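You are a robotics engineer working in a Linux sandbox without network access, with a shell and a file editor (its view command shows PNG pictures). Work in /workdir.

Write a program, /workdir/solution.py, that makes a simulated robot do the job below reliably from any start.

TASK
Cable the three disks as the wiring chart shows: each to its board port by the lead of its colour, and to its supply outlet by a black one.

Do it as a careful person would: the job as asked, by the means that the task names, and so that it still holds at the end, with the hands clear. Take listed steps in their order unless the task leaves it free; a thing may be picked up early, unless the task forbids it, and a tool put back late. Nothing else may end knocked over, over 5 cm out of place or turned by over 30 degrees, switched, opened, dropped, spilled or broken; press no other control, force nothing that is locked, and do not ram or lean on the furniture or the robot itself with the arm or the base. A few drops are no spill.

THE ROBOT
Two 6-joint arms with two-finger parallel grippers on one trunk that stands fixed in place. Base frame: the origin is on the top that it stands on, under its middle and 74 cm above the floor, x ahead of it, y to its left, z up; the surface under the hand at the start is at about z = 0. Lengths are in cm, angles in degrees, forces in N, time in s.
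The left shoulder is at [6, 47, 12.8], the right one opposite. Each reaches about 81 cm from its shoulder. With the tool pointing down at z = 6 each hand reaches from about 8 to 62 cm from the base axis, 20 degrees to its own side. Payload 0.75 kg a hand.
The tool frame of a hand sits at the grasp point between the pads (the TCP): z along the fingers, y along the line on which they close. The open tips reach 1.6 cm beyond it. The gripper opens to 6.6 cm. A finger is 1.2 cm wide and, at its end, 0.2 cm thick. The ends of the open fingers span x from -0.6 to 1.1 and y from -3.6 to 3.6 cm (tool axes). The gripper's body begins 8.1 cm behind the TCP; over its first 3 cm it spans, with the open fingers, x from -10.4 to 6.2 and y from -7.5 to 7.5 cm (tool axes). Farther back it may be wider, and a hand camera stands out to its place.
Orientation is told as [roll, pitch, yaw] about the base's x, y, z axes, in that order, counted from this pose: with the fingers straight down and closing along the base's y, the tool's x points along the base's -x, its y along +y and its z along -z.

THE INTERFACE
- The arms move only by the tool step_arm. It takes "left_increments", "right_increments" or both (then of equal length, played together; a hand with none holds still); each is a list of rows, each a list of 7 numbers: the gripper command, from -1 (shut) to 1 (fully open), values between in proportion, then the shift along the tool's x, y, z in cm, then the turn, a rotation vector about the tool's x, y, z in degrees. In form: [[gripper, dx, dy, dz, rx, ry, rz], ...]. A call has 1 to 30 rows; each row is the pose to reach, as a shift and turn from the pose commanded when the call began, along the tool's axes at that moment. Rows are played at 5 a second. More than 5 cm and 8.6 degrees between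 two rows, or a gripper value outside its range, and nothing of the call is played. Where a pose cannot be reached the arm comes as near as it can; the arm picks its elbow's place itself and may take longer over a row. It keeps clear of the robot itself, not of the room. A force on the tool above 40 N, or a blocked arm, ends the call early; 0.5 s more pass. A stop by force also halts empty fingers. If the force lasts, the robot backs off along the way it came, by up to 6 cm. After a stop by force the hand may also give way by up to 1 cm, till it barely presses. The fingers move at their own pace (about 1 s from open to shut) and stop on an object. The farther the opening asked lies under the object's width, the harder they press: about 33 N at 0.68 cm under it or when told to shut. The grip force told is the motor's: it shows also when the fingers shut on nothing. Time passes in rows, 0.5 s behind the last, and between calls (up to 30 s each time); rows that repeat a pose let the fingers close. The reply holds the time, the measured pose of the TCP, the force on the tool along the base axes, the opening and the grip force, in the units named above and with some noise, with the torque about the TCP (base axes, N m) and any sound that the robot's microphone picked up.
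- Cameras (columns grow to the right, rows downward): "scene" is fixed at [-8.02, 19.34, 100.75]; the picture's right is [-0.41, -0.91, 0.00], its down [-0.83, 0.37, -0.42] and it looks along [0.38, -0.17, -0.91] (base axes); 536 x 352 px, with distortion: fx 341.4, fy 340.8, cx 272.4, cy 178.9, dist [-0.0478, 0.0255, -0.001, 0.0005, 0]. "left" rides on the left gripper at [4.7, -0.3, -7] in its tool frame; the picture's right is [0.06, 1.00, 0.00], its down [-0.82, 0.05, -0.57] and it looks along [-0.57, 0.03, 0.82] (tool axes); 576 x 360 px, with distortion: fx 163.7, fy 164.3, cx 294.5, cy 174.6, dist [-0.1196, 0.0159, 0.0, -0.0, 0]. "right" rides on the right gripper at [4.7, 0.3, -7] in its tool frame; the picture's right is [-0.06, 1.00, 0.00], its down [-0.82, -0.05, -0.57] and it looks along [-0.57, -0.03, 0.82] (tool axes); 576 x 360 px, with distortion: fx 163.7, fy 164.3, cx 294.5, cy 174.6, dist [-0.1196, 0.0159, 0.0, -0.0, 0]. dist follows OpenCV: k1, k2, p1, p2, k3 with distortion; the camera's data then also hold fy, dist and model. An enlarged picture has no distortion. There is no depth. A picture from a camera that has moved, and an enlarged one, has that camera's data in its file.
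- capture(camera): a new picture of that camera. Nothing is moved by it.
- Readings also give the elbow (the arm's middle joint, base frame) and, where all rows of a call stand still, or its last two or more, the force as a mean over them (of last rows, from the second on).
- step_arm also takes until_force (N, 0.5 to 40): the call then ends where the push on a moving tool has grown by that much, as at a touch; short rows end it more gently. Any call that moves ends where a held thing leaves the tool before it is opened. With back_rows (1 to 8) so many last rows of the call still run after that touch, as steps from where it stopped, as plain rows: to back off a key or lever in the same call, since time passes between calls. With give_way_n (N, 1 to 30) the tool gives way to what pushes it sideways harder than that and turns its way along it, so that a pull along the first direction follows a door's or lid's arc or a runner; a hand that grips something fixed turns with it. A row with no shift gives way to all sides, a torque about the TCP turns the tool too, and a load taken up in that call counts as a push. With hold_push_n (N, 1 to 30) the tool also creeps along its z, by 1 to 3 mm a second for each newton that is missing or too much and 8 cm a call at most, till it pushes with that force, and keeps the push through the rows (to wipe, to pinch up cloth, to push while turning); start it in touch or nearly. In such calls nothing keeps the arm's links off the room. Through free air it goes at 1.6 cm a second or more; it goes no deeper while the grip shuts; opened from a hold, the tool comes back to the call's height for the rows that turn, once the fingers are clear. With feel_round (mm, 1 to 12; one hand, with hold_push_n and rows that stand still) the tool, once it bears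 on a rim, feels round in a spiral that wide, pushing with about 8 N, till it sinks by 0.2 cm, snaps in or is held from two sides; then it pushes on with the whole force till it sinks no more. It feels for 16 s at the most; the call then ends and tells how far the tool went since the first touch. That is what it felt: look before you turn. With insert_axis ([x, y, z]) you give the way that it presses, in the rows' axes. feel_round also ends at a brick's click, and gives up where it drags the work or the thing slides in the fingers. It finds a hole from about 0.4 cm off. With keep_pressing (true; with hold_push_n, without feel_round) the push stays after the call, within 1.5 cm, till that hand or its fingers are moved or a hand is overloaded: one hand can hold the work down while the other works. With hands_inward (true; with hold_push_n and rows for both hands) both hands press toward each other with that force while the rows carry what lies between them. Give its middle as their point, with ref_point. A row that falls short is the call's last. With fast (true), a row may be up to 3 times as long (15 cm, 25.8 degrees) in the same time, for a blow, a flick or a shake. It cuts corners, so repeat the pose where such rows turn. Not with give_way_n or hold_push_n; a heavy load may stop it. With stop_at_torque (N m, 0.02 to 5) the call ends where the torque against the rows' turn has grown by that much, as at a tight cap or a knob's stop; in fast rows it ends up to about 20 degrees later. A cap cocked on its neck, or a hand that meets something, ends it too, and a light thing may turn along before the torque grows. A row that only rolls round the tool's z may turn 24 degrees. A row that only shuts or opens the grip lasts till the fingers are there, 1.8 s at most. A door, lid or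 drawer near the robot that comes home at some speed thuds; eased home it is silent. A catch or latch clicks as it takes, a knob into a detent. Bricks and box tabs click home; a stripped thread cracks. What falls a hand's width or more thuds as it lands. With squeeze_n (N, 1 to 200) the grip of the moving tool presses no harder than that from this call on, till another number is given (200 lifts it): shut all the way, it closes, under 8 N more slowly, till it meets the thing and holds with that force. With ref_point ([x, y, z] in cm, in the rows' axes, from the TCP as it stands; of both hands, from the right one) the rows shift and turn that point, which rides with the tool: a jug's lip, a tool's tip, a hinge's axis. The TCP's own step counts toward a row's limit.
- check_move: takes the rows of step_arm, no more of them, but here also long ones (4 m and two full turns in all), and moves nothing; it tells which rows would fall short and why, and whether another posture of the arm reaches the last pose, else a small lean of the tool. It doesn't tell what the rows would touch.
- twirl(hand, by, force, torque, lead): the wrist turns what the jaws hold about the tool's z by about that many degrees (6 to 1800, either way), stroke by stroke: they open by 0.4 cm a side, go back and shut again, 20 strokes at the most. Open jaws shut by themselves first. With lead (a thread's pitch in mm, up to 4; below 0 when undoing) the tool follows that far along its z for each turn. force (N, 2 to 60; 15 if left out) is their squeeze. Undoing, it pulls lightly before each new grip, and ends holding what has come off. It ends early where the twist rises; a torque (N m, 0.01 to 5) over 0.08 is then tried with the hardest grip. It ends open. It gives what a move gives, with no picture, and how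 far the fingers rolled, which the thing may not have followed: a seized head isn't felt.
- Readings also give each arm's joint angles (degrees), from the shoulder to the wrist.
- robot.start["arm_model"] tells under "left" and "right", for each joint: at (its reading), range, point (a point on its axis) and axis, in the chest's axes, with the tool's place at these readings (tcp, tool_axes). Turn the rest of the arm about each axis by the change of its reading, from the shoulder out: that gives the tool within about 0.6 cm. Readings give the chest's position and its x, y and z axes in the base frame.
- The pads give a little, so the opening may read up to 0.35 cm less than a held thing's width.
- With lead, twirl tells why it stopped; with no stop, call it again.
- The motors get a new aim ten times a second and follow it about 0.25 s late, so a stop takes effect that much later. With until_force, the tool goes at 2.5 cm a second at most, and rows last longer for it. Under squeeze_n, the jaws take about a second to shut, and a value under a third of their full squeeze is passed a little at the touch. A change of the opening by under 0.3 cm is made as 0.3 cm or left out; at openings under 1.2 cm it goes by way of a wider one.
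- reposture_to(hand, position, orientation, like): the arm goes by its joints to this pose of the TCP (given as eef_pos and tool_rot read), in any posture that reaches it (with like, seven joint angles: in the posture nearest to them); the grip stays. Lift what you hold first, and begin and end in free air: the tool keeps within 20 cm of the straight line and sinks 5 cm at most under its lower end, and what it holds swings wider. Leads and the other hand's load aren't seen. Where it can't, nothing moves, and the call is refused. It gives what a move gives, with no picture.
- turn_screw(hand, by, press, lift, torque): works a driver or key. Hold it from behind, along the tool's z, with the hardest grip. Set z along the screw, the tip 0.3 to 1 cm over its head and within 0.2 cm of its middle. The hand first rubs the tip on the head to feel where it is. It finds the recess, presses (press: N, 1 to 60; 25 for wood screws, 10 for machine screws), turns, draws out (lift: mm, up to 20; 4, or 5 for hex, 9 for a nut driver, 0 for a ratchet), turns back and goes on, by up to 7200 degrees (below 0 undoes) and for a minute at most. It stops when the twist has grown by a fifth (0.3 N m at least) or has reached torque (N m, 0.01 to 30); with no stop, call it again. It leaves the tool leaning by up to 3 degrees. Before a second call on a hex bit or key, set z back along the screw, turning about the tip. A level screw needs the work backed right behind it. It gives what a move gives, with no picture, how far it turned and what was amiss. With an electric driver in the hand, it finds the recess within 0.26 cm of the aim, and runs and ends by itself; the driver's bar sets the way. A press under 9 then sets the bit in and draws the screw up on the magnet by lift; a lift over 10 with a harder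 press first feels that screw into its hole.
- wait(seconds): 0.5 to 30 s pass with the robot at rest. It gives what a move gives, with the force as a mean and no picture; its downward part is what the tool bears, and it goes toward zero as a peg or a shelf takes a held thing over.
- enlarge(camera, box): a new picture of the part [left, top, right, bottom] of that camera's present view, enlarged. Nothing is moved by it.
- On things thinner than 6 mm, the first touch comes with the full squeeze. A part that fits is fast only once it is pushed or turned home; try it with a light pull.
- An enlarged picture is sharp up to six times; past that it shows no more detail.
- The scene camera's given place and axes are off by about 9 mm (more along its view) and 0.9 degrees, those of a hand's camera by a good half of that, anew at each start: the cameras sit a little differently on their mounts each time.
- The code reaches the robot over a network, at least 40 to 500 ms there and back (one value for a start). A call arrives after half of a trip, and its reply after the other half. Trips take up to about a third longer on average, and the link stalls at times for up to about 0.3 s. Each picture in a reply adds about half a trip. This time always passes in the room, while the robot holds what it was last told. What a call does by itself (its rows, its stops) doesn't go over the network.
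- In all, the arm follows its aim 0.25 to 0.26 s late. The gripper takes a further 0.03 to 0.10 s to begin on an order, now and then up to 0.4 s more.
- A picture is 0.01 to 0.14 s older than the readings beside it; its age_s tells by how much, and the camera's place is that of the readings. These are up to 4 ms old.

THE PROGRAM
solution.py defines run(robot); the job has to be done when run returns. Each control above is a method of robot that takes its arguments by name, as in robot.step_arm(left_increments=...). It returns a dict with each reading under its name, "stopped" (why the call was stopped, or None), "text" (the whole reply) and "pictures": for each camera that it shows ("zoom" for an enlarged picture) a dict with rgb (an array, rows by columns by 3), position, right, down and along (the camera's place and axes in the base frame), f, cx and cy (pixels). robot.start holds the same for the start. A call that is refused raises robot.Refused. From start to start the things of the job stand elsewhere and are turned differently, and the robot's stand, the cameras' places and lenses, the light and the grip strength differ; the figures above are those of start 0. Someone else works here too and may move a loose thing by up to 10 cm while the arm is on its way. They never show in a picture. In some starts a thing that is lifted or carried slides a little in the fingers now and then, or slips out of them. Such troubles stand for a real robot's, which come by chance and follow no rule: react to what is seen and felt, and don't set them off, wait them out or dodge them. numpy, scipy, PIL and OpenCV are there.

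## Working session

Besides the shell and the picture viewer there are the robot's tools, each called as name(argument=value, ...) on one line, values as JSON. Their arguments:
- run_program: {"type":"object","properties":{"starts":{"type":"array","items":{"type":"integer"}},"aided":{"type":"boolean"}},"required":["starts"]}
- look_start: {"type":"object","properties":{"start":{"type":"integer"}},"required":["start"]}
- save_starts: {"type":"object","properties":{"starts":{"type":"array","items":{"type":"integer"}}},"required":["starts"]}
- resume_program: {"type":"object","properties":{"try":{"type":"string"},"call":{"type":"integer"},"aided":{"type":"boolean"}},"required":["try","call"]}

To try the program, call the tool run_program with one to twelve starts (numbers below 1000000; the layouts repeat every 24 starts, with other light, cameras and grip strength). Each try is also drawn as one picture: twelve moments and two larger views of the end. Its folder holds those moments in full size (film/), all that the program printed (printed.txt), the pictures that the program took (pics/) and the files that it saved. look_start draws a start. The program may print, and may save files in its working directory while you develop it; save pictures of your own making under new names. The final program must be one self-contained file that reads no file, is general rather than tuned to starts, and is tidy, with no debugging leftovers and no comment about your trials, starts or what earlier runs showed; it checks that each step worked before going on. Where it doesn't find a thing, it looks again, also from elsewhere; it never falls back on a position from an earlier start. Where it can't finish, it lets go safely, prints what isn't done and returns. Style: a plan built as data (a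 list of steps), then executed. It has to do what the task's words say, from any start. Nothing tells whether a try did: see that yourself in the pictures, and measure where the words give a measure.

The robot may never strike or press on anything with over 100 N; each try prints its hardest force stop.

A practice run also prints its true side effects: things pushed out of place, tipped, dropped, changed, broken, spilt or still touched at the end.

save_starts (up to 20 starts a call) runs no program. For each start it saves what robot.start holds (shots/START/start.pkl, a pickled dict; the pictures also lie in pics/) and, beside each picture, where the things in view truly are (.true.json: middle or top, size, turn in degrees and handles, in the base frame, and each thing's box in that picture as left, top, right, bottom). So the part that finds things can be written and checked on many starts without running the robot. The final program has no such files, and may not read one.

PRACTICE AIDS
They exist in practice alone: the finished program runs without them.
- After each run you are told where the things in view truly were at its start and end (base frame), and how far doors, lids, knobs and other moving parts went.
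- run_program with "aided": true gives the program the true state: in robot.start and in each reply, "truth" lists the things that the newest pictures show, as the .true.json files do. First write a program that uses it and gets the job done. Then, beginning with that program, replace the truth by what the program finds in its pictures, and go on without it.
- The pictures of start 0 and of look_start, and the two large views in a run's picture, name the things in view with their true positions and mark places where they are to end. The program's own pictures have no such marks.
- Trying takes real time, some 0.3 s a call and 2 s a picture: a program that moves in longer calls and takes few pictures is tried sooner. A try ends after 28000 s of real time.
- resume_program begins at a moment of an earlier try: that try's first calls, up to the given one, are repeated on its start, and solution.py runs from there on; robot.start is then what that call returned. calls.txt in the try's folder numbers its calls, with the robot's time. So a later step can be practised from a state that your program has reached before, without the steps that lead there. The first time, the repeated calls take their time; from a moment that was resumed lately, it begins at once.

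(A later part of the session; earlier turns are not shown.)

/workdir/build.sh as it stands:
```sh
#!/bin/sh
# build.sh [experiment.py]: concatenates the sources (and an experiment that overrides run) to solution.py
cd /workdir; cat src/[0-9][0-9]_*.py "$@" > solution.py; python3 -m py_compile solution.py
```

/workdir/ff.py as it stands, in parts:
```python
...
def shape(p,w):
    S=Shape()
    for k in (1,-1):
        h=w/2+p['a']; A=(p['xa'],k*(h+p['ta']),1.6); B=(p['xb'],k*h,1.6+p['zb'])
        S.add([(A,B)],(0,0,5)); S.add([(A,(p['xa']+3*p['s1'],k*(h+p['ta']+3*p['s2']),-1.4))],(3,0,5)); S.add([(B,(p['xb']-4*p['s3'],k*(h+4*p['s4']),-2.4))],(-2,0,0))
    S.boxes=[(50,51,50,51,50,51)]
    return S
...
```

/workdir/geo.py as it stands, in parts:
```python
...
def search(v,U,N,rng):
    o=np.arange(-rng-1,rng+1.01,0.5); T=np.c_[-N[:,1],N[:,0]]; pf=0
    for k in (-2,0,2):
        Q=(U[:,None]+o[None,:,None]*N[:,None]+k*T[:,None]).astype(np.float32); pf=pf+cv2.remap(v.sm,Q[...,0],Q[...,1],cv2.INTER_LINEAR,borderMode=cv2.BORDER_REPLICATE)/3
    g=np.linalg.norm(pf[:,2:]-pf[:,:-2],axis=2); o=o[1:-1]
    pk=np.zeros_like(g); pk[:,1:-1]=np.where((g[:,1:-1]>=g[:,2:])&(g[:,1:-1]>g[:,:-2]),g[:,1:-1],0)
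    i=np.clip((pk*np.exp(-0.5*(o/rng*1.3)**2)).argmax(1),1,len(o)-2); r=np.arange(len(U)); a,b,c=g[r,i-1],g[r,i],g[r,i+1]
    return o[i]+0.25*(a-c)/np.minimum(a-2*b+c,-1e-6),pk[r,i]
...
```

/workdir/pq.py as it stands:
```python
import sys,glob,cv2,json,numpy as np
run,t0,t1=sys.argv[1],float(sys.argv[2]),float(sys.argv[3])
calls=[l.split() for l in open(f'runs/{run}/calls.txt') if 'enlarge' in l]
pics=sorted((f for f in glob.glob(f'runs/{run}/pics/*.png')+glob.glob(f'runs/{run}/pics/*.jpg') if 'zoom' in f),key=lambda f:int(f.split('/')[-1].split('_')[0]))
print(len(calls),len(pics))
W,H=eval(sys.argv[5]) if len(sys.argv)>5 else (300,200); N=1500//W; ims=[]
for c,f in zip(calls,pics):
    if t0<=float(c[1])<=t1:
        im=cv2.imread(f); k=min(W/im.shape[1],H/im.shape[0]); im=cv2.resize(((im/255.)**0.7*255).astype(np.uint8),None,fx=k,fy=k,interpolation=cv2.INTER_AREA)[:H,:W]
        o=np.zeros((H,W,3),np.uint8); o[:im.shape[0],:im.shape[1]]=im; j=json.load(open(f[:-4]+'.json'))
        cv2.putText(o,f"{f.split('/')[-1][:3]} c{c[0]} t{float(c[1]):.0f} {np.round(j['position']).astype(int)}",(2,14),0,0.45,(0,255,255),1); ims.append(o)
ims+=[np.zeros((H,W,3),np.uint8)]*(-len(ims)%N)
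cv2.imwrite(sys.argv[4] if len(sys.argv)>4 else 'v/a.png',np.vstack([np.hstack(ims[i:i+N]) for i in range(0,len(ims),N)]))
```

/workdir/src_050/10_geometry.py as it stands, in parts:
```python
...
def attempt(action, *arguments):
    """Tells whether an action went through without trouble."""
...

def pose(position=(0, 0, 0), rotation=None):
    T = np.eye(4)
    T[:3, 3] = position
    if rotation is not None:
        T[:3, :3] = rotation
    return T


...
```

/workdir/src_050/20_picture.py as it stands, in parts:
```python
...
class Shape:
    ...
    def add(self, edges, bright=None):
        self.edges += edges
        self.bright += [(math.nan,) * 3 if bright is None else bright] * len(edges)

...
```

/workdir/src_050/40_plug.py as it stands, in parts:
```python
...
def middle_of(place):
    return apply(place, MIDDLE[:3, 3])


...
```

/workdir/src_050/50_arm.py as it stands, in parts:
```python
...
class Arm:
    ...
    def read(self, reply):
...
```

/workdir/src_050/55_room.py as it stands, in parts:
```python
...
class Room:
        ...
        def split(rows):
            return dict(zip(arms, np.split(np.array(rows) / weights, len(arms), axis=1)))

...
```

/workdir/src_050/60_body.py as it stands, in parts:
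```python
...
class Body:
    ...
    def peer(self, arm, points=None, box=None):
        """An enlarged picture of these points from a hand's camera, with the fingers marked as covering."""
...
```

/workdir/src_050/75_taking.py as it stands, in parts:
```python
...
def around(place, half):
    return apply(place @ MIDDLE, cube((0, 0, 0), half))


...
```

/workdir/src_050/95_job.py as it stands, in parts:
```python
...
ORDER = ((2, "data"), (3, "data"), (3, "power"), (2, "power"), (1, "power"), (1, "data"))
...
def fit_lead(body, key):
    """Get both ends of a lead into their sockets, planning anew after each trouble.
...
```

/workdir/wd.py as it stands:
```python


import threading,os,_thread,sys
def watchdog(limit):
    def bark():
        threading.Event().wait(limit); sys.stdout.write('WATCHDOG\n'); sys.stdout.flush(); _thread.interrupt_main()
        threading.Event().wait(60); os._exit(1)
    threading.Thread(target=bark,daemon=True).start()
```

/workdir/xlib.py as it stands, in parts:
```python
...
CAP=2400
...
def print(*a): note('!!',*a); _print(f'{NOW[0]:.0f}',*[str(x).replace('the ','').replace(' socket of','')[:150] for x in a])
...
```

View /workdir/runs/050_start727/film.png

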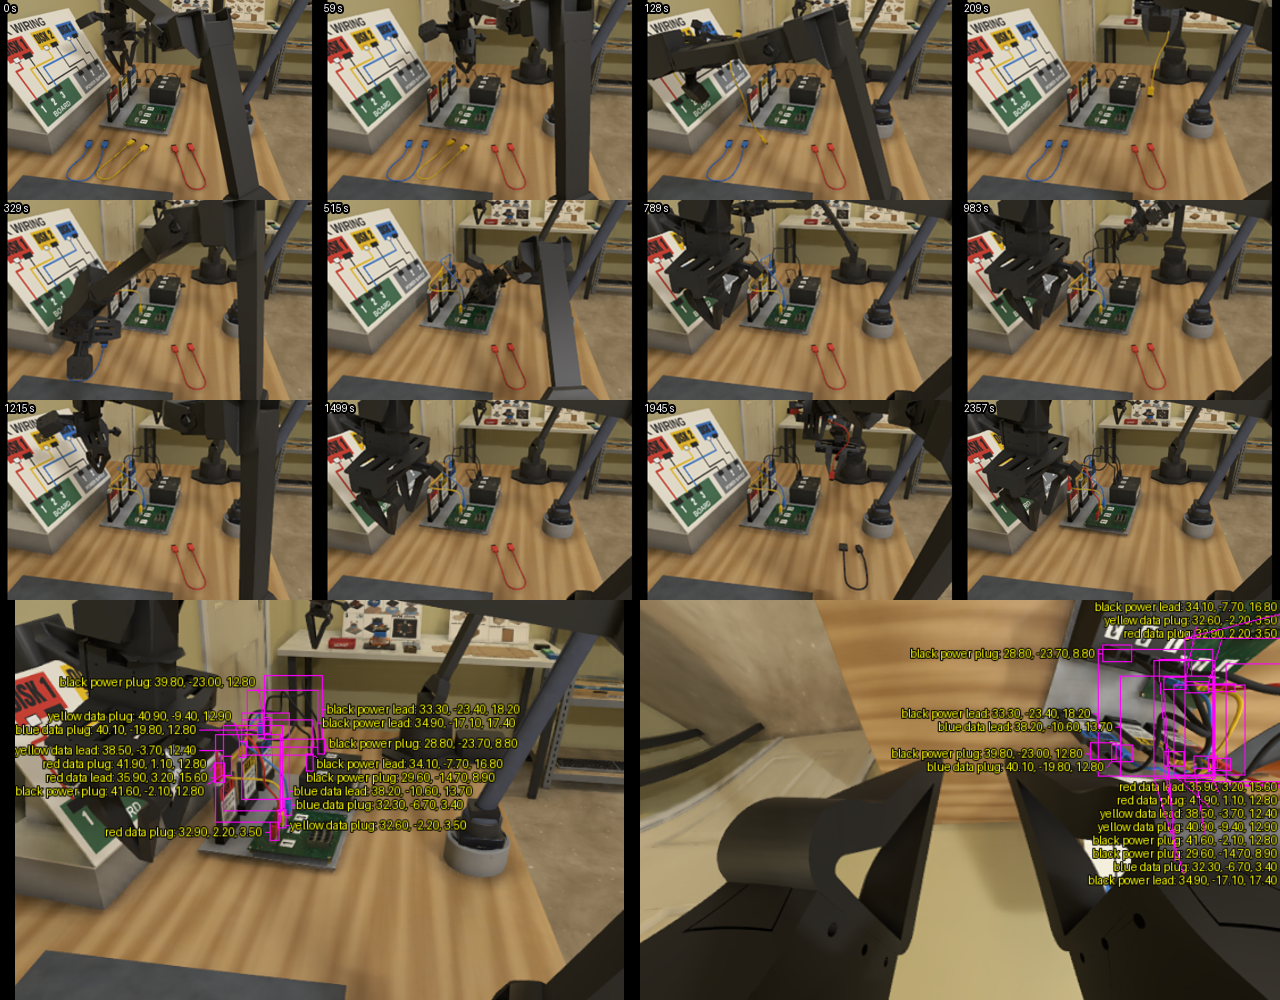

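```bash
cd /workdir && export OMP_NUM_THREADS=1 && awk '$2>1050 && $2<1900 && $4=="wait"{printf "%s@%s ",$1,$2}' runs/050_start727/calls.txt; echo; python3 pq.py 050_start727 1150 1750 v/a.png "(250,166)"
```

```text
519@1242.7 555@1349.0 608@1482.6 643@1586.5 668@1663.8 701@1738.2 715@1804.8 
251 251
```

View /workdir/v/a.png

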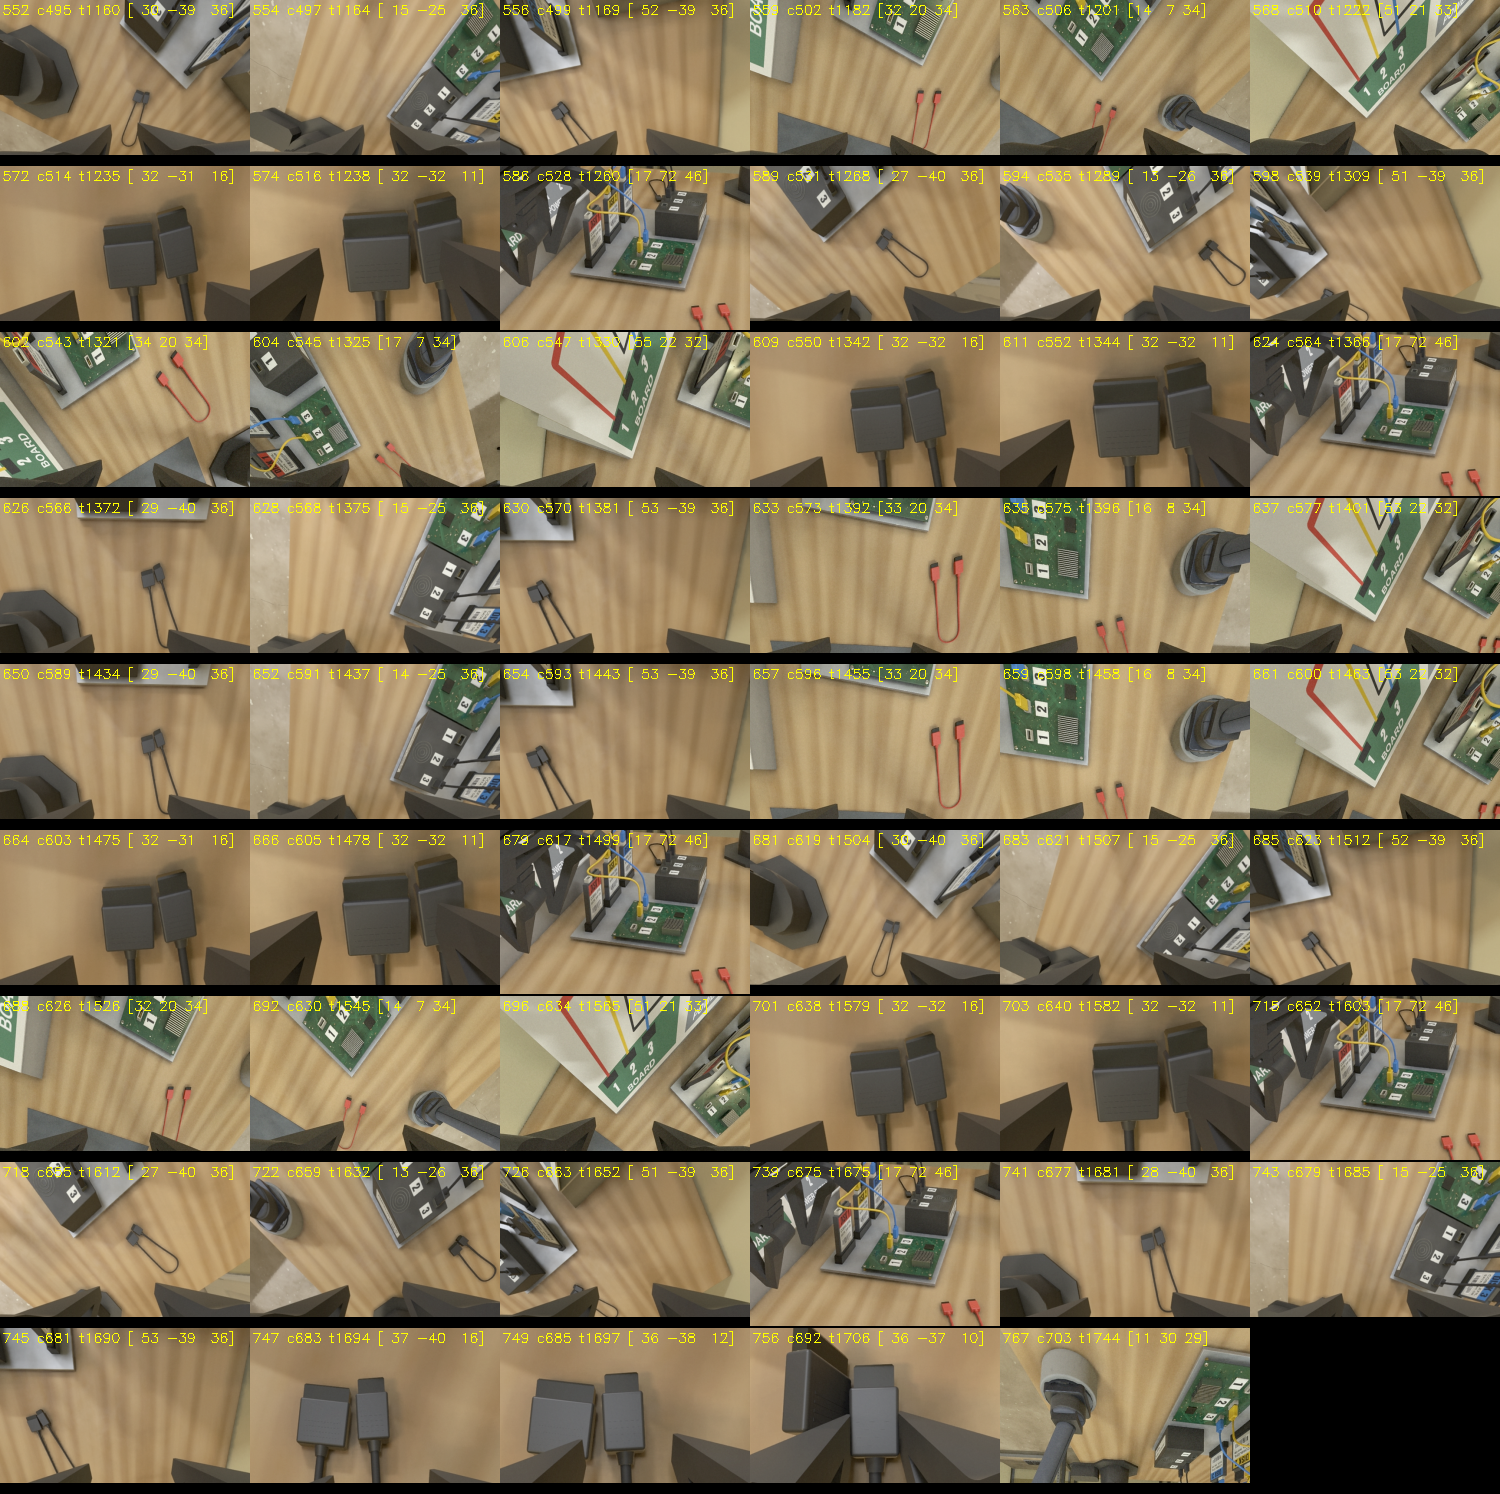

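```bash
cd /workdir && export OMP_NUM_THREADS=1 && python3 - <<'E'
import glob,cv2,numpy as np,json
S=[723,739,721,722,724,727,728,729,733,735,737,743]; W,H=230,210
rows=[]
for s in S:
    pics=sorted((f for f in glob.glob(f'runs/050_start{s}/pics/*.png')+glob.glob(f'runs/050_start{s}/pics/*.jpg') if 'zoom' in f),key=lambda f:int(f.split('/')[-1].split('_')[0]))
    sc=json.load(open(sorted(glob.glob(f'runs/050_start{s}/pics/*scene*.json'))[0]))['position']
    last=[]
    for f in pics[::-1]:
        if np.allclose(json.load(open(f[:-4]+'.json'))['position'],sc,atol=0.5): break
        last.append(f)
    ims=[]
    for f in last[::-1]:
        im=cv2.imread(f); h,w=im.shape[:2]; c=im[int(h*.36):int(h*.44),int(w*.48):int(w*.52)].reshape(-1,3).mean(0)
        ims.append((c.max()-c.min(),f,im))
    keep=sorted(sorted(ims,key=lambda t:t[0])[:7],key=lambda t:t[1]); out=[]
    for _,f,im in keep:
        h,w=im.shape[:2]; k=int(h*0.33); kw=int(k*W/H); im=im[h//2-k-h//16:h//2+k-h//16,w//2-kw:w//2+kw]
        o=cv2.resize(((im/255.)**0.6*255).astype(np.uint8),(W,H),interpolation=cv2.INTER_AREA); cv2.putText(o,str(s),(2,14),0,0.5,(0,255,255),1); out.append(o)
    rows.append(np.hstack(out)); print(s,len(last))
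cv2.imwrite('v/e1.png',np.vstack(rows[:6])); cv2.imwrite('v/e2.png',np.vstack(rows[6:]))
E
```

```text
723 12
739 12
721 12
722 12
724 12
727 12
728 12
729 12
733 15
735 12
737 12
743 12
```

View /workdir/v/e1.png

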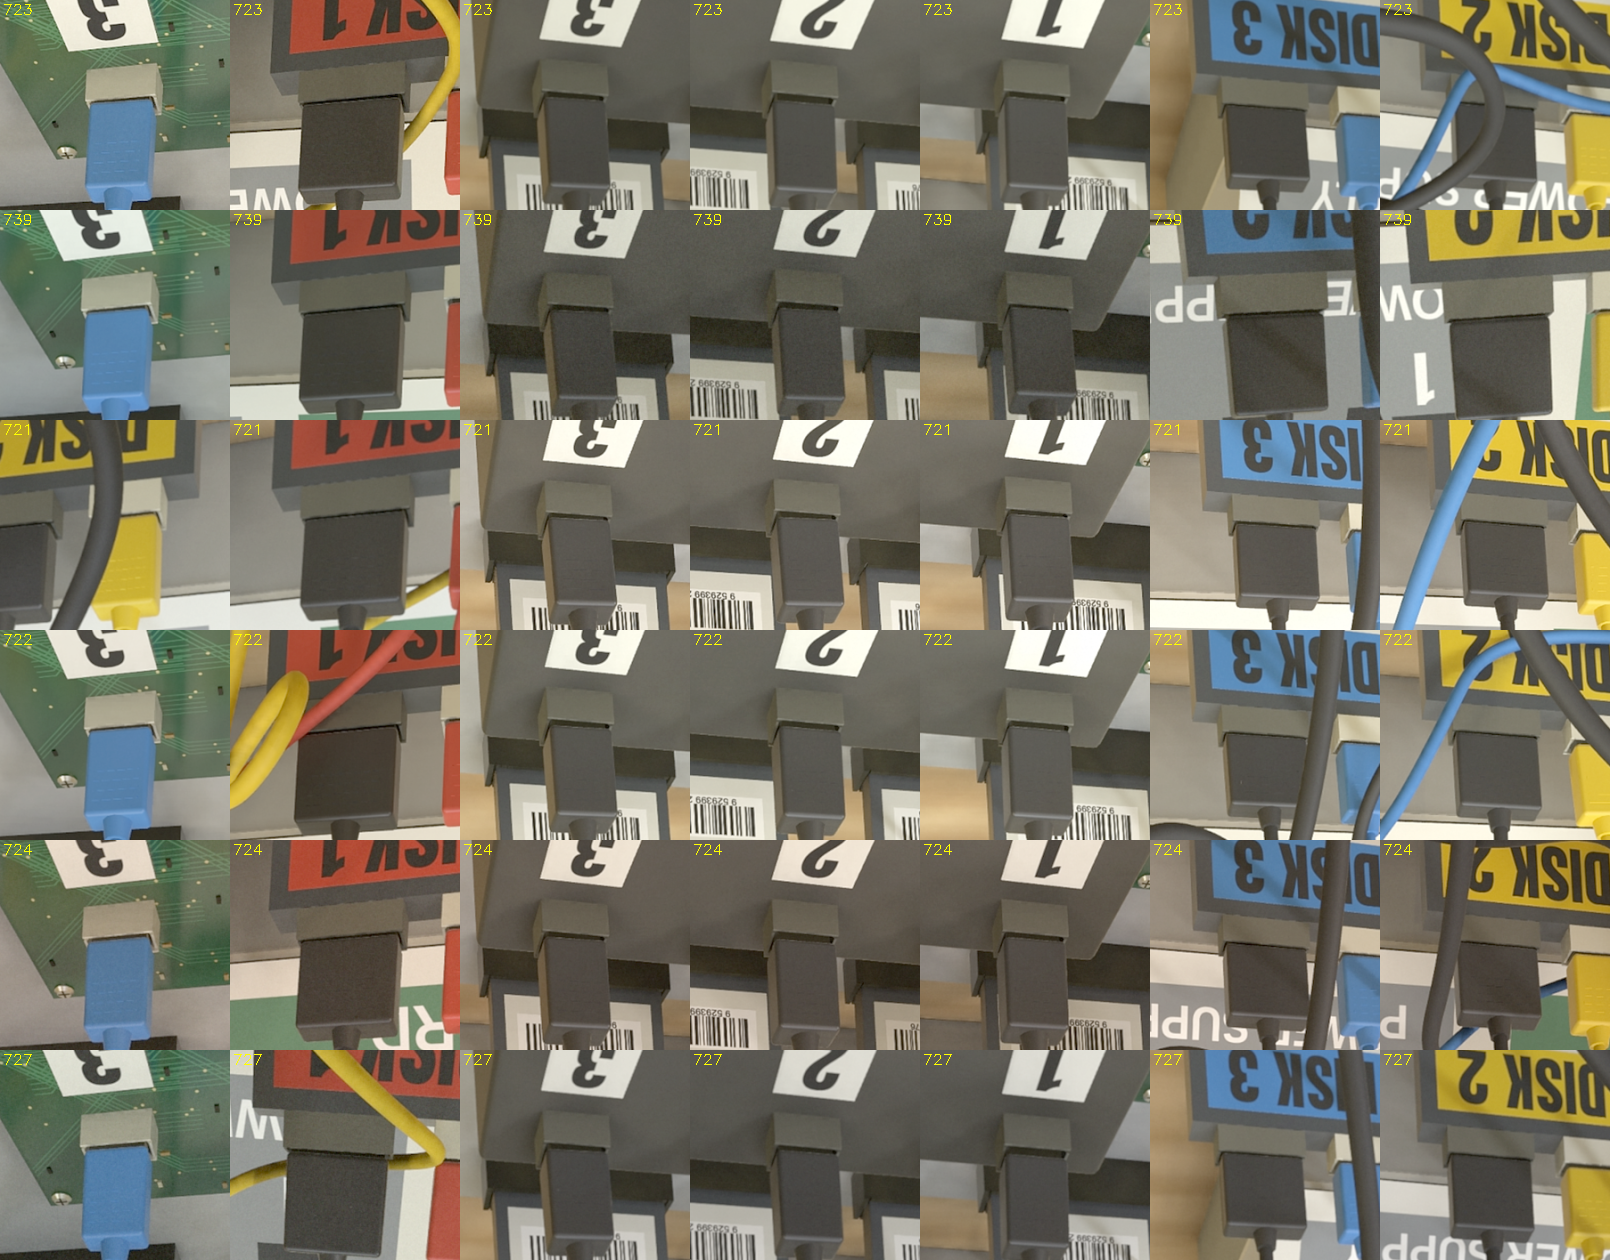

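View /workdir/v/e2.png

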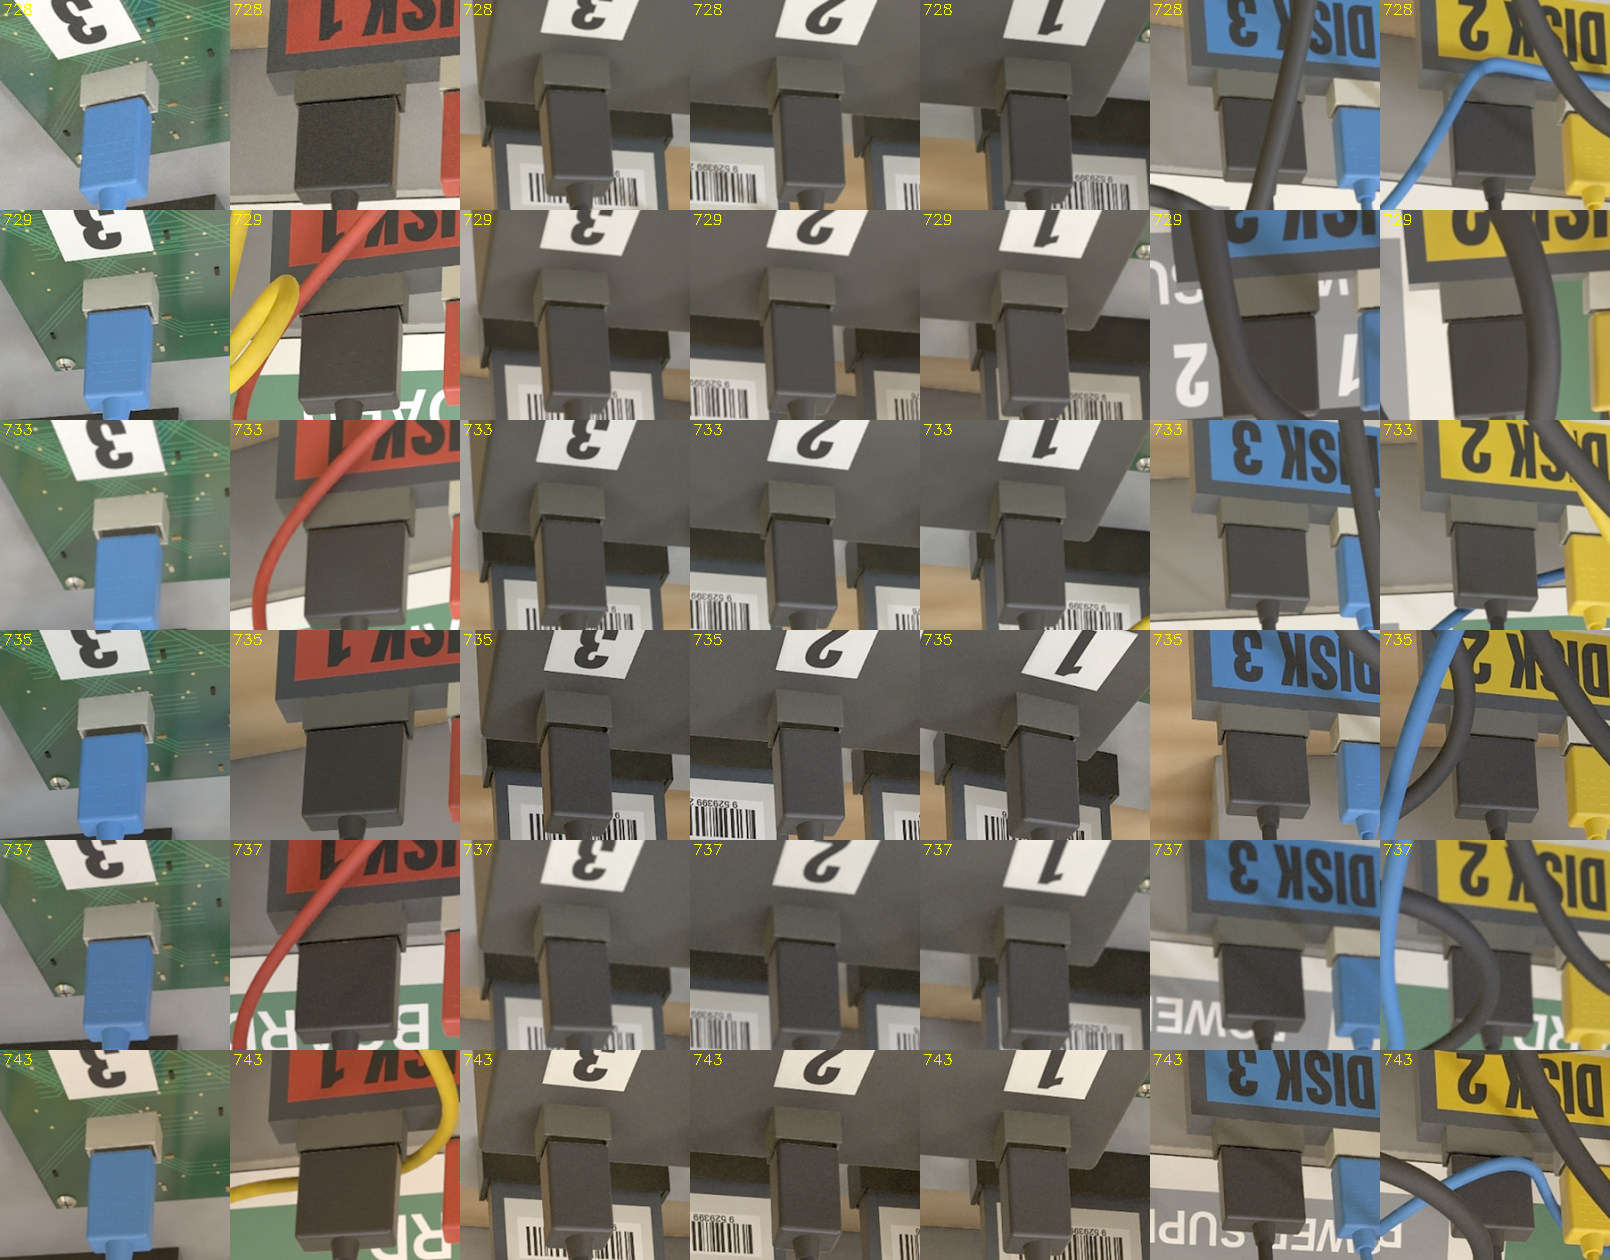

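```bash
cd /workdir && cmp solution.py runs/050_start743/solution.py && echo same; head -32 solution.py; grep -nE "open\(|pickle|import |truth|TODO|debug|start [0-9]|note\(|snapshot" solution.py; grep -nE "^\s*#|  # " solution.py | cut -c1-170
```

```text
same
"""Cable three disks to their board ports and supply outlets, as the wiring chart shows.

Lengths are in cm, angles in radians unless a name or a comment says otherwise.
Poses are 4 x 4 matrices.
"""
import collections
import contextlib
import copy
import itertools
import math
import re

import cv2
import numpy as np
from scipy import ndimage
from scipy.optimize import least_squares
from scipy.spatial.transform import Rotation

DEG = math.pi / 180
UP = np.array([0.0, 0.0, 1.0])


class Trouble(Exception):
    """A step did not work."""


class Jam(Exception):
    """An arm is stuck, and to go on would do harm."""


def attempt(action, *arguments):
    """Tells whether an action went through without trouble."""
6:import collections
7:import contextlib
8:import copy
9:import itertools
10:import math
11:import re
13:import cv2
14:import numpy as np
15:from scipy import ndimage
16:from scipy.optimize import least_squares
17:from scipy.spatial.transform import Rotation
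41:# ---------------------------------------------------------------- geometry
131:# ---------------------------------------------------------------- kinematics
134:# The ranges within which an arm follows its rows freely.
174:# ---------------------------------------------------------------- pictures and edge models
362:# ---------------------------------------------------------------- the tray
364:# Tray frame: origin on the table under the row of board ports, x toward the disks, y to the left.
461:# ---------------------------------------------------------------- plugs
464:# Colours as the logarithms of red over green and of green over blue.
667:# How a plug may be turned at the end of a bent and twisted cable.
708:# ---------------------------------------------------------------- the wiring chart
710:# The chart's frame lies on the table under the middle of the card's lower edge, with x to the back.
711:# On the card, x runs to the right from there and y downward.
772:# ---------------------------------------------------------------- the arms
775:FINGERS = pose((0.3, 0, 0.1))  # the hand's frame, on the fingers' middle line, in the tool frame
776:SIGHT = rot_y(-8 * DEG)[:, 2]  # the camera's line of sight past the fingers, in the tool's axes
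777:# By how much the command must lead a joint that falls or rises, for friction and weight.
780:STIFFNESS = np.array([150, 250, 350, 70, 100, 20]) * 100  # of the joints, in N cm per radian
782:STRAIGHT_WRIST = 10 * DEG  # with the wrist bent less than this, the tool's pose doesn't fix the joints
834:        self.in_step = False  # whether the arm's command is known exactly
963:# ---------------------------------------------------------------- free space
965:# Boxes that the arms keep out of: in the tray's frame, and in the base frame while that is unknown.
1117:# ---------------------------------------------------------------- moving and looking
1119:JAM_FORCE = 72  # newtons
1160:        self.scene = None  # the scene camera's true pose, once it is known
1161:        self.inspected = self.heard.copy()  # what had been heard when the plugs were last looked over
1293:# ---------------------------------------------------------------- getting to know the place
1433:# ---------------------------------------------------------------- leads
1435:CABLE = 28.0  # from the back of one plug to the back of the other
1436:STUB = 3.0  # how far a cable runs on straight from a plug or from the fingers
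1437:SPAN = CABLE - 2 * STUB - 1  # the most that may lie between those straight parts
1438:SLANT = 50 * DEG  # between the fingers and a plug that they hold
1596:# ---------------------------------------------------------------- taking hold of a lead
1602:# Shifts of a lifted plug along the tray's depth, away from the tray's middle, and upward.
2034:    if 0.12 < arm.width - end.kind.width < 0.5:  # shut on the other hand's fingertips
2062:# ---------------------------------------------------------------- plugging in
2064:# Pushes in newtons, each with the most that a plug on its way home still stands out after it.
2066:# Where a nose is set down on a socket, try after try; y counts away from the socket next to it.
2068:PLAY = np.array([0.35, 0.7, 0.4, 0.5, 0.6, 0.4]) * DEG  # a joint that has turned so far has taken up its friction
2069:RIM = 0.56  # a plug on a socket's rim stands out by about this much
2070:# A plug's ways round the seated one: along the tray's depth, toward the hand's side, and upward.
2336:# ---------------------------------------------------------------- the plan
2339:# Ways to grip a plug on the table: the fingers' slant, whether the camera is turned toward the cable,
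2340:# and how far behind the nose's end the fingertips are.
2444:# ---------------------------------------------------------------- the job
2446:TRIES, PATIENCE = 9, 2600  # tries at one lead in a round; seconds after which nothing is tried again
2447:# Disks and kinds of lead, in the order in which standing cables are least in the hands' way.
2563:ROUND = [*((fit_lead, key) for key in ORDER), (inspect,)]  # later rounds do only what is left to do
```

```bash
cd /workdir; python3 - <<'E'
import glob,re
n=0
for f in sorted(glob.glob('runs/*/notes.txt')):
    L=open(f).read().split('\n'); seen=set()
    T=[(i,l) for i,l in enumerate(L) if ' TRUTH ' in l and ':' in l]
    for i,l in T:
        for m in re.findall(r'(?:red|yel|blu):-?0,\d+,3\.[67]\b',l):
            key=m[:-1]
            if key not in seen:
                seen.add(key); n+=1
                print(f,m,'history',[re.findall(re.escape(key[:4])+r'-?0,\d+,(3\.\d)',x) for _,x in T if re.findall(re.escape(key[:4])+r'-?0,\d+,(3\.\d)',x)])
                print('\n'.join('    '+x[:130] for x in L[max(i-14,0):i] if re.search('push|snap|pop|pull',x)))
print(n)
E
```

```text
runs/046_start500/notes.txt yel:-0,8,3.6 history [['3.6'], ['3.6'], ['3.6'], ['3.6'], ['3.6'], ['3.6']]
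    271/132/39 push 4 [-0.06 -0.03 -0.57 -0.06  0.03 -0.23] [-1.4  0.9  5.6]
    273/133/39 heard: snap plug_in
    273/133/39 push 13 [-0.05 -0.06 -0.1  -0.34  0.04  0.14] [-0.6  0.1 12.5]
1
```

```bash
cd /workdir && export OMP_NUM_THREADS=1 && python3 - <<'E'
import glob,re,collections
# snaps: force level at which they came, against how far the plug stood out at the final inspection
R=collections.defaultdict(list)
for f in sorted(glob.glob('runs/04[045]*/notes.txt')):
    L=open(f).read().split('\n'); cur=None; snap={}
    for i,l in enumerate(L):
        m=re.search(r'PLUG_IN \w+ (.*?) \d+ t=',l)
        if m: cur=m.group(1)
        if 'heard: snap' in l:
            p=next((x for x in L[i:i+4] if ' push ' in x),None); prev=next((x for x in L[i-1:i-4:-1] if ' push ' in x),'')
            if p: snap[cur]=(int(re.search(r'push (\d+)',p).group(1)),p,prev)
        m=re.search(r'INSPECT (.*?) \d+ (-?[\d.]+)$',l)
        if m and m.group(1) in snap and 'port' in m.group(1):
            v=float(m.group(2)); R[snap[m.group(1)][0]].append(v)
            if 0.15<v<0.35: print(f[5:18],m.group(1),v,'|',snap[m.group(1)][2][10:90],'|',snap[m.group(1)][1][10:100])
import numpy as np
for k in sorted(R): print(k,len(R[k]),np.percentile(R[k],[10,50,90]).round(2))
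E
```

```text
13 13 [-0.16 -0.09  0.02]
21 64 [-0.17 -0.16 -0.05]
28 28 [-0.17 -0.16 -0.15]
34 2 [-0.16 -0.16 -0.16]
```

```bash
cd /workdir && python3 - <<'E'
import glob,re,collections,numpy as np
A=collections.defaultdict(list); B=[]
for f in sorted(glob.glob('runs/04[0456]*/notes.txt')):
    L=open(f).read().split('\n'); seq=[]; sn=False
    for l in L:
        if 'heard: snap' in l: sn=True
        m=re.search(r' push (\d+) \[(.*?)\] \[(.*?)\]',l)
        if m:
            F=int(m.group(1)); d=float(m.group(2).split()[2]); fz=float(m.group(3).split()[2])
            if F==4: seq=[]
            seq.append((F,d,fz))
            if sn:
                sn=False
                if len(seq)>1: B.append((seq[-2][1]-seq[0][1],seq[-1][1]-seq[-2][1],seq[-2][2],seq[-1][2],F))
B=np.array(B); print(len(B))
print('advance before the snapping push',np.histogram(B[:,0],np.arange(-0.1,0.75,0.05))[0])
print('advance in the snapping push    ',np.histogram(B[:,1],np.arange(-0.1,0.95,0.05))[0])
for F in (13,21,28): b=B[B[:,4]==F]; print(F,len(b),np.percentile(b[:,:4],[5,50,95],axis=0).round(2).T.tolist())
E
```

```text
444
advance before the snapping push [  0   0  51  11  36 105 110  66  23  23  13   3   2   1   0   0]
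advance in the snapping push     [  0   0   0   1   5  21  13  34 124 167  52  12  13   2   0   0   0   0
   0   0]
13 51 [[0.0, 0.0, 0.0], [0.34, 0.46, 0.54], [6.0, 9.3, 11.85], [11.3, 13.5, 15.5]]
21 182 [[0.1, 0.19, 0.36], [0.2, 0.35, 0.43], [12.31, 15.6, 19.4], [16.0, 19.05, 22.69]]
28 193 [[0.16, 0.24, 0.39], [0.22, 0.34, 0.39], [17.9, 21.4, 24.54], [20.76, 24.5, 30.7]]
```

```bash
cd /workdir && cat > x17.py <<'E'


def height(body,arm,end):
    body.peer(arm,around(end.plug,(0.6,2.2,2.3)))
    near=[t['centre'] for t in body.last.get('truth') or [] if 'plug' in t['name']]
    return min(near,key=lambda c:np.linalg.norm(c-middle_of(end.plug)))[2] if near else None
_push=push
def push(body,arm,end,socket,spot):
    r=_push(body,arm,end,socket,spot)
    if r:
        out=[(round(arm.force[2]),height(body,arm,end))]
        for force in (25,1):
            attempt(press,body,arm,end,force); out.append((round(arm.force[2]),height(body,arm,end)))
        print(end.name,out)
    return r
def trials(body):
    for key in ORDER[:2]:
        fit_lead(body,key); print(key,body.leads[key].fitted)
    raise Enough
JOB=[(survey,),(trials,)]; CAP=540
E
./build.sh wd.py xlib.py x17.py
```

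```text
(no output)
```

run_program(starts=[733,735,500,743], aided=true)

```text
start 733: the program ran to its end; ended at 453 s after 232 calls; force stops 0; side effects: none; picture: runs/051_start733/film.png
truly, at the start (base frame, cm): red data lead middle [16.0, 26.3, 0.2]; red data plug middle [19.2, 17.4, 0.4], turned 125.0 degrees; red data plug middle [23.2, 20.1, 0.4], turned 125.0 degrees; black power lead middle [25.8, -38.6, 0.3]; black power plug middle [18.9, -32.0, 0.4], turned -57.0 degrees; black power plug middle [23.0, -29.4, 0.6], turned -61.0 degrees; yellow data lead middle [32.3, 28.7, 0.2]; yellow data plug middle [30.7, 19.2, 0.4], turned 102.0 degrees; yellow data plug middle [35.3, 20.6, 0.4], turned 83.0 degrees; black power lead middle [33.8, -40.0, 0.3]; black power plug middle [31.1, -30.8, 0.4], turned -90.0 degrees; black power plug middle [35.9, -30.8, 0.6], turned -89.0 degrees; blue data lead middle [46.2, 25.0, 0.2]; blue data plug middle [41.4, 16.8, 0.4], turned 74.0 degrees; blue data plug middle [46.0, 15.5, 0.4], turned 74.0 degrees; black power lead middle [46.6, -39.1, 0.3]
truly, at the end (base frame, cm): red data lead middle [15.9, 26.3, 0.2]; red data plug middle [19.2, 17.4, 0.4], turned 125.0 degrees; red data plug middle [23.2, 20.1, 0.4], turned 125.0 degrees; black power lead middle [25.8, -38.6, 0.3]; black power plug middle [18.9, -32.0, 0.4], turned -57.0 degrees; black power plug middle [23.0, -29.4, 0.6], turned -61.0 degrees; yellow data lead middle [35.1, -3.9, 13.8]; yellow data plug middle [41.2, -5.5, 12.8], turned 172.0 degrees; yellow data plug middle [33.5, 2.3, 3.4], turned -10.0 degrees; black power lead middle [33.8, -40.0, 0.3]; black power plug middle [31.1, -30.8, 0.4], turned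 -90.0 degrees; black power plug middle [35.9, -30.8, 0.6], turned -89.0 degrees; blue data lead middle [38.4, -7.2, 13.2]; blue data plug middle [32.8, -2.2, 3.4], turned -10.0 degrees; blue data plug middle [39.5, -15.9, 12.8], turned 171.0 degrees; black power lead middle [46.6, -39.1, 0.3]
217 data disk 2 [(20, 12.8), (19, 12.8), (-4, 12.8)]
269 board port 2 [(15, 3.4), (20, 3.4), (0, 3.4)]
284 (2, 'data') True
407 data disk 3 [(20, 12.8), (29, 12.8), (1, 12.8)]
442 board port 3 [(19, 3.4), (21, 3.4), (0, 3.4)]
453 (3, 'data') True
453 ENOUGH
453 END t=453 real=592 cpu=20 {'snap': 4}

start 735: the program ran to its end; ended at 450 s after 238 calls; force stops 0; side effects: none; picture: runs/051_start735/film.png
truly, at the start (base frame, cm): red data lead middle [22.1, 33.5, 0.2]; red data plug middle [18.8, 25.5, 0.4], turned 89.0 degrees; red data plug middle [23.3, 24.0, 0.4], turned 97.0 degrees; black power lead middle [20.5, -32.7, 0.3]; black power plug middle [19.1, -23.3, 0.4], turned -96.0 degrees; black power plug middle [23.8, -23.8, 0.6], turned -96.0 degrees; yellow data lead middle [29.5, 33.0, 0.2]; yellow data plug middle [30.7, 23.5, 0.4], turned 112.0 degrees; yellow data plug middle [35.2, 25.3, 0.4], turned 112.0 degrees; black power lead middle [31.7, -32.4, 0.3]; black power plug middle [30.0, -23.0, 0.4], turned -94.0 degrees; black power plug middle [34.8, -23.3, 0.6], turned -94.0 degrees; blue data lead middle [41.9, 32.3, 0.2]; blue data plug middle [44.1, 23.0, 0.4], turned 118.0 degrees; blue data plug middle [48.4, 25.3, 0.4], turned 118.0 degrees; black power lead middle [50.8, -27.2, 0.3]
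truly, at the end (base frame, cm): red data lead middle [22.0, 33.5, 0.2]; red data plug middle [18.8, 25.5, 0.4], turned 85.0 degrees; red data plug middle [23.3, 24.0, 0.4], turned 98.0 degrees; black power lead middle [20.5, -32.7, 0.3]; black power plug middle [19.1, -23.3, 0.4], turned -96.0 degrees; black power plug middle [23.8, -23.8, 0.6], turned -96.0 degrees; yellow data lead middle [28.3, 3.7, 16.0]; yellow data plug middle [33.9, -0.6, 12.8], turned 172.0 degrees; yellow data plug middle [26.0, 7.0, 3.4], turned -9.0 degrees; black power lead middle [31.7, -32.4, 0.3]; black power plug middle [30.0, -23.0, 0.4], turned -94.0 degrees; black power plug middle [34.8, -23.3, 0.6], turned -94.0 degrees; blue data lead middle [27.7, -3.6, 15.6]; blue data plug middle [32.4, -11.0, 12.8], turned 172.0 degrees; blue data plug middle [25.4, 2.6, 3.4], turned -8.0 degrees; black power lead middle [50.8, -27.2, 0.3]
208 data disk 2 [(21, 12.8), (22, 12.8), (5, 12.8)]
250 board port 2 [(12, 3.5), (22, 3.4), (-2, 3.4)]
265 (2, 'data') True
398 data disk 3 [(25, 12.8), (25, 12.8), (1, 12.8)]
439 board port 3 [(23, 3.4), (20, 3.4), (-1, 3.4)]
450 (3, 'data') True
450 ENOUGH
450 END t=450 real=588 cpu=22 {'snap': 4}

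start 500: the program ran to its end; ended at 542 s after 257 calls; force stops 0; side effects: rig blue lead a is still touched; picture: runs/051_start500/film.png
truly, at the start (base frame, cm): red data lead middle [19.7, 30.5, 0.2]; red data plug middle [17.6, 21.2, 0.4], turned 92.0 degrees; red data plug middle [22.4, 21.4, 0.4], turned 92.0 degrees; black power lead middle [2.6, -26.2, 0.3]; black power plug middle [7.5, -18.0, 0.6], turned -106.0 degrees; yellow data lead middle [28.7, 30.6, 0.2]; yellow data plug middle [26.4, 21.4, 0.4], turned 90.0 degrees; yellow data plug middle [31.2, 21.4, 0.4], turned 90.0 degrees; black power lead middle [25.3, -33.8, 0.3]; black power plug middle [24.7, -24.3, 0.4], turned -101.0 degrees; black power plug middle [29.4, -25.2, 0.6], turned -101.0 degrees; blue data lead middle [40.2, 30.8, 0.2]; blue data plug middle [35.2, 22.6, 0.4], turned 73.0 degrees; blue data plug middle [39.8, 21.2, 0.4], turned 73.0 degrees; black power lead middle [34.7, -32.3, 0.3]; black power plug middle [35.6, -22.8, 0.4], turned -110.0 degrees
truly, at the end (base frame, cm): red data lead middle [19.4, 30.5, 0.2]; red data plug middle [17.6, 21.2, 0.4], turned 94.0 degrees; red data plug middle [22.4, 21.4, 0.4], turned 101.0 degrees; black power lead middle [2.6, -26.2, 0.3]; black power plug middle [7.5, -18.0, 0.6], turned -106.0 degrees; yellow data lead middle [29.6, 4.2, 13.1]; yellow data plug middle [25.0, 5.9, 3.5], turned 179.0 degrees; yellow data plug middle [33.6, -0.8, 12.8], turned -2.0 degrees; black power lead middle [25.3, -33.8, 0.3]; black power plug middle [24.7, -24.3, 0.4], turned -101.0 degrees; black power plug middle [29.4, -25.2, 0.6], turned -101.0 degrees; blue data lead middle [30.4, -2.5, 15.1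]; blue data plug middle [24.9, 1.4, 4.8], turned -2.0 degrees; blue data plug middle [33.2, -11.2, 12.8], turned 178.0 degrees; black power lead middle [34.7, -32.3, 0.3]; black power plug middle [35.6, -22.8, 0.4], turned -110.0 degrees
238 data disk 2 [(13, 12.8), (23, 12.8), (4, 12.8)]
282 board port 2 [(19, 3.4), (26, 3.4), (3, 3.4)]
294 (2, 'data') True
418 blue lead from data disk 3 to board port 3: right arm can't get at hanging plug
506 data disk 3 [(22, 12.8), (24, 12.8), (2, 12.8)]
542 ENOUGH
542 END t=542 real=682 cpu=29 {'snap': 3}

start 743: the program ran to its end; ended at 455 s after 237 calls; force stops 0; side effects: none; picture: runs/051_start743/film.png
truly, at the start (base frame, cm): red data lead middle [18.9, 31.6, 0.2]; red data plug middle [14.0, 23.5, 0.4], turned 74.0 degrees; red data plug middle [18.6, 22.1, 0.4], turned 74.0 degrees; black power lead middle [18.0, -23.8, 0.3]; black power plug middle [11.4, -16.8, 0.4], turned -61.0 degrees; black power plug middle [15.7, -14.5, 0.6], turned -61.0 degrees; yellow data lead middle [32.4, 33.3, 0.2]; yellow data plug middle [28.3, 24.7, 0.4], turned 85.0 degrees; yellow data plug middle [33.0, 24.0, 0.4], turned 74.0 degrees; black power lead middle [32.4, -33.4, 0.3]; black power plug middle [30.4, -24.0, 0.4], turned -92.0 degrees; black power plug middle [35.2, -24.2, 0.6], turned -92.0 degrees; blue data lead middle [42.8, 33.4, 0.2]; blue data plug middle [38.8, 25.2, 0.4], turned 88.0 degrees; blue data plug middle [43.4, 23.9, 0.4], turned 74.0 degrees; black power lead middle [43.6, -34.4, 0.3]
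truly, at the end (base frame, cm): red data lead middle [18.9, 31.6, 0.2]; red data plug middle [14.0, 23.5, 0.4], turned 74.0 degrees; red data plug middle [18.6, 22.1, 0.4], turned 74.0 degrees; black power lead middle [18.0, -23.8, 0.3]; black power plug middle [11.4, -16.8, 0.4], turned -61.0 degrees; black power plug middle [15.7, -14.5, 0.6], turned -61.0 degrees; yellow data lead middle [37.7, 5.8, 12.3]; yellow data plug middle [31.9, 6.1, 3.4], turned -1.0 degrees; yellow data plug middle [40.7, -0.3, 12.8], turned -179.0 degrees; black power lead middle [32.4, -33.4, 0.3]; black power plug middle [30.4, -24.0, 0.4], turned -92.0 degrees; black power plug middle [35.2, -24.2, 0.6], turned -92.0 degrees; blue data lead middle [37.9, -1.7, 14.2]; blue data plug middle [31.9, 1.6, 3.4], turned -1.0 degrees; blue data plug middle [40.7, -10.8, 12.8], turned 180.0 degrees; black power lead middle [43.6, -34.4, 0.3]
212 data disk 2 [(31, 12.8), (27, 12.8), (-4, 12.8)]
258 board port 2 [(12, 3.5), (23, 3.4), (3, 3.4)]
272 (2, 'data') True
397 data disk 3 [(16, 12.8), (21, 12.8), (2, 12.8)]
444 board port 3 [(19, 3.4), (24, 3.4), (2, 3.4)]
455 (3, 'data') True
455 ENOUGH
455 END t=455 real=593 cpu=21 {'snap': 4}
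```

```bash
cd /workdir && cp final_candidate_c.py solution.py
```

```text
(no output)
```

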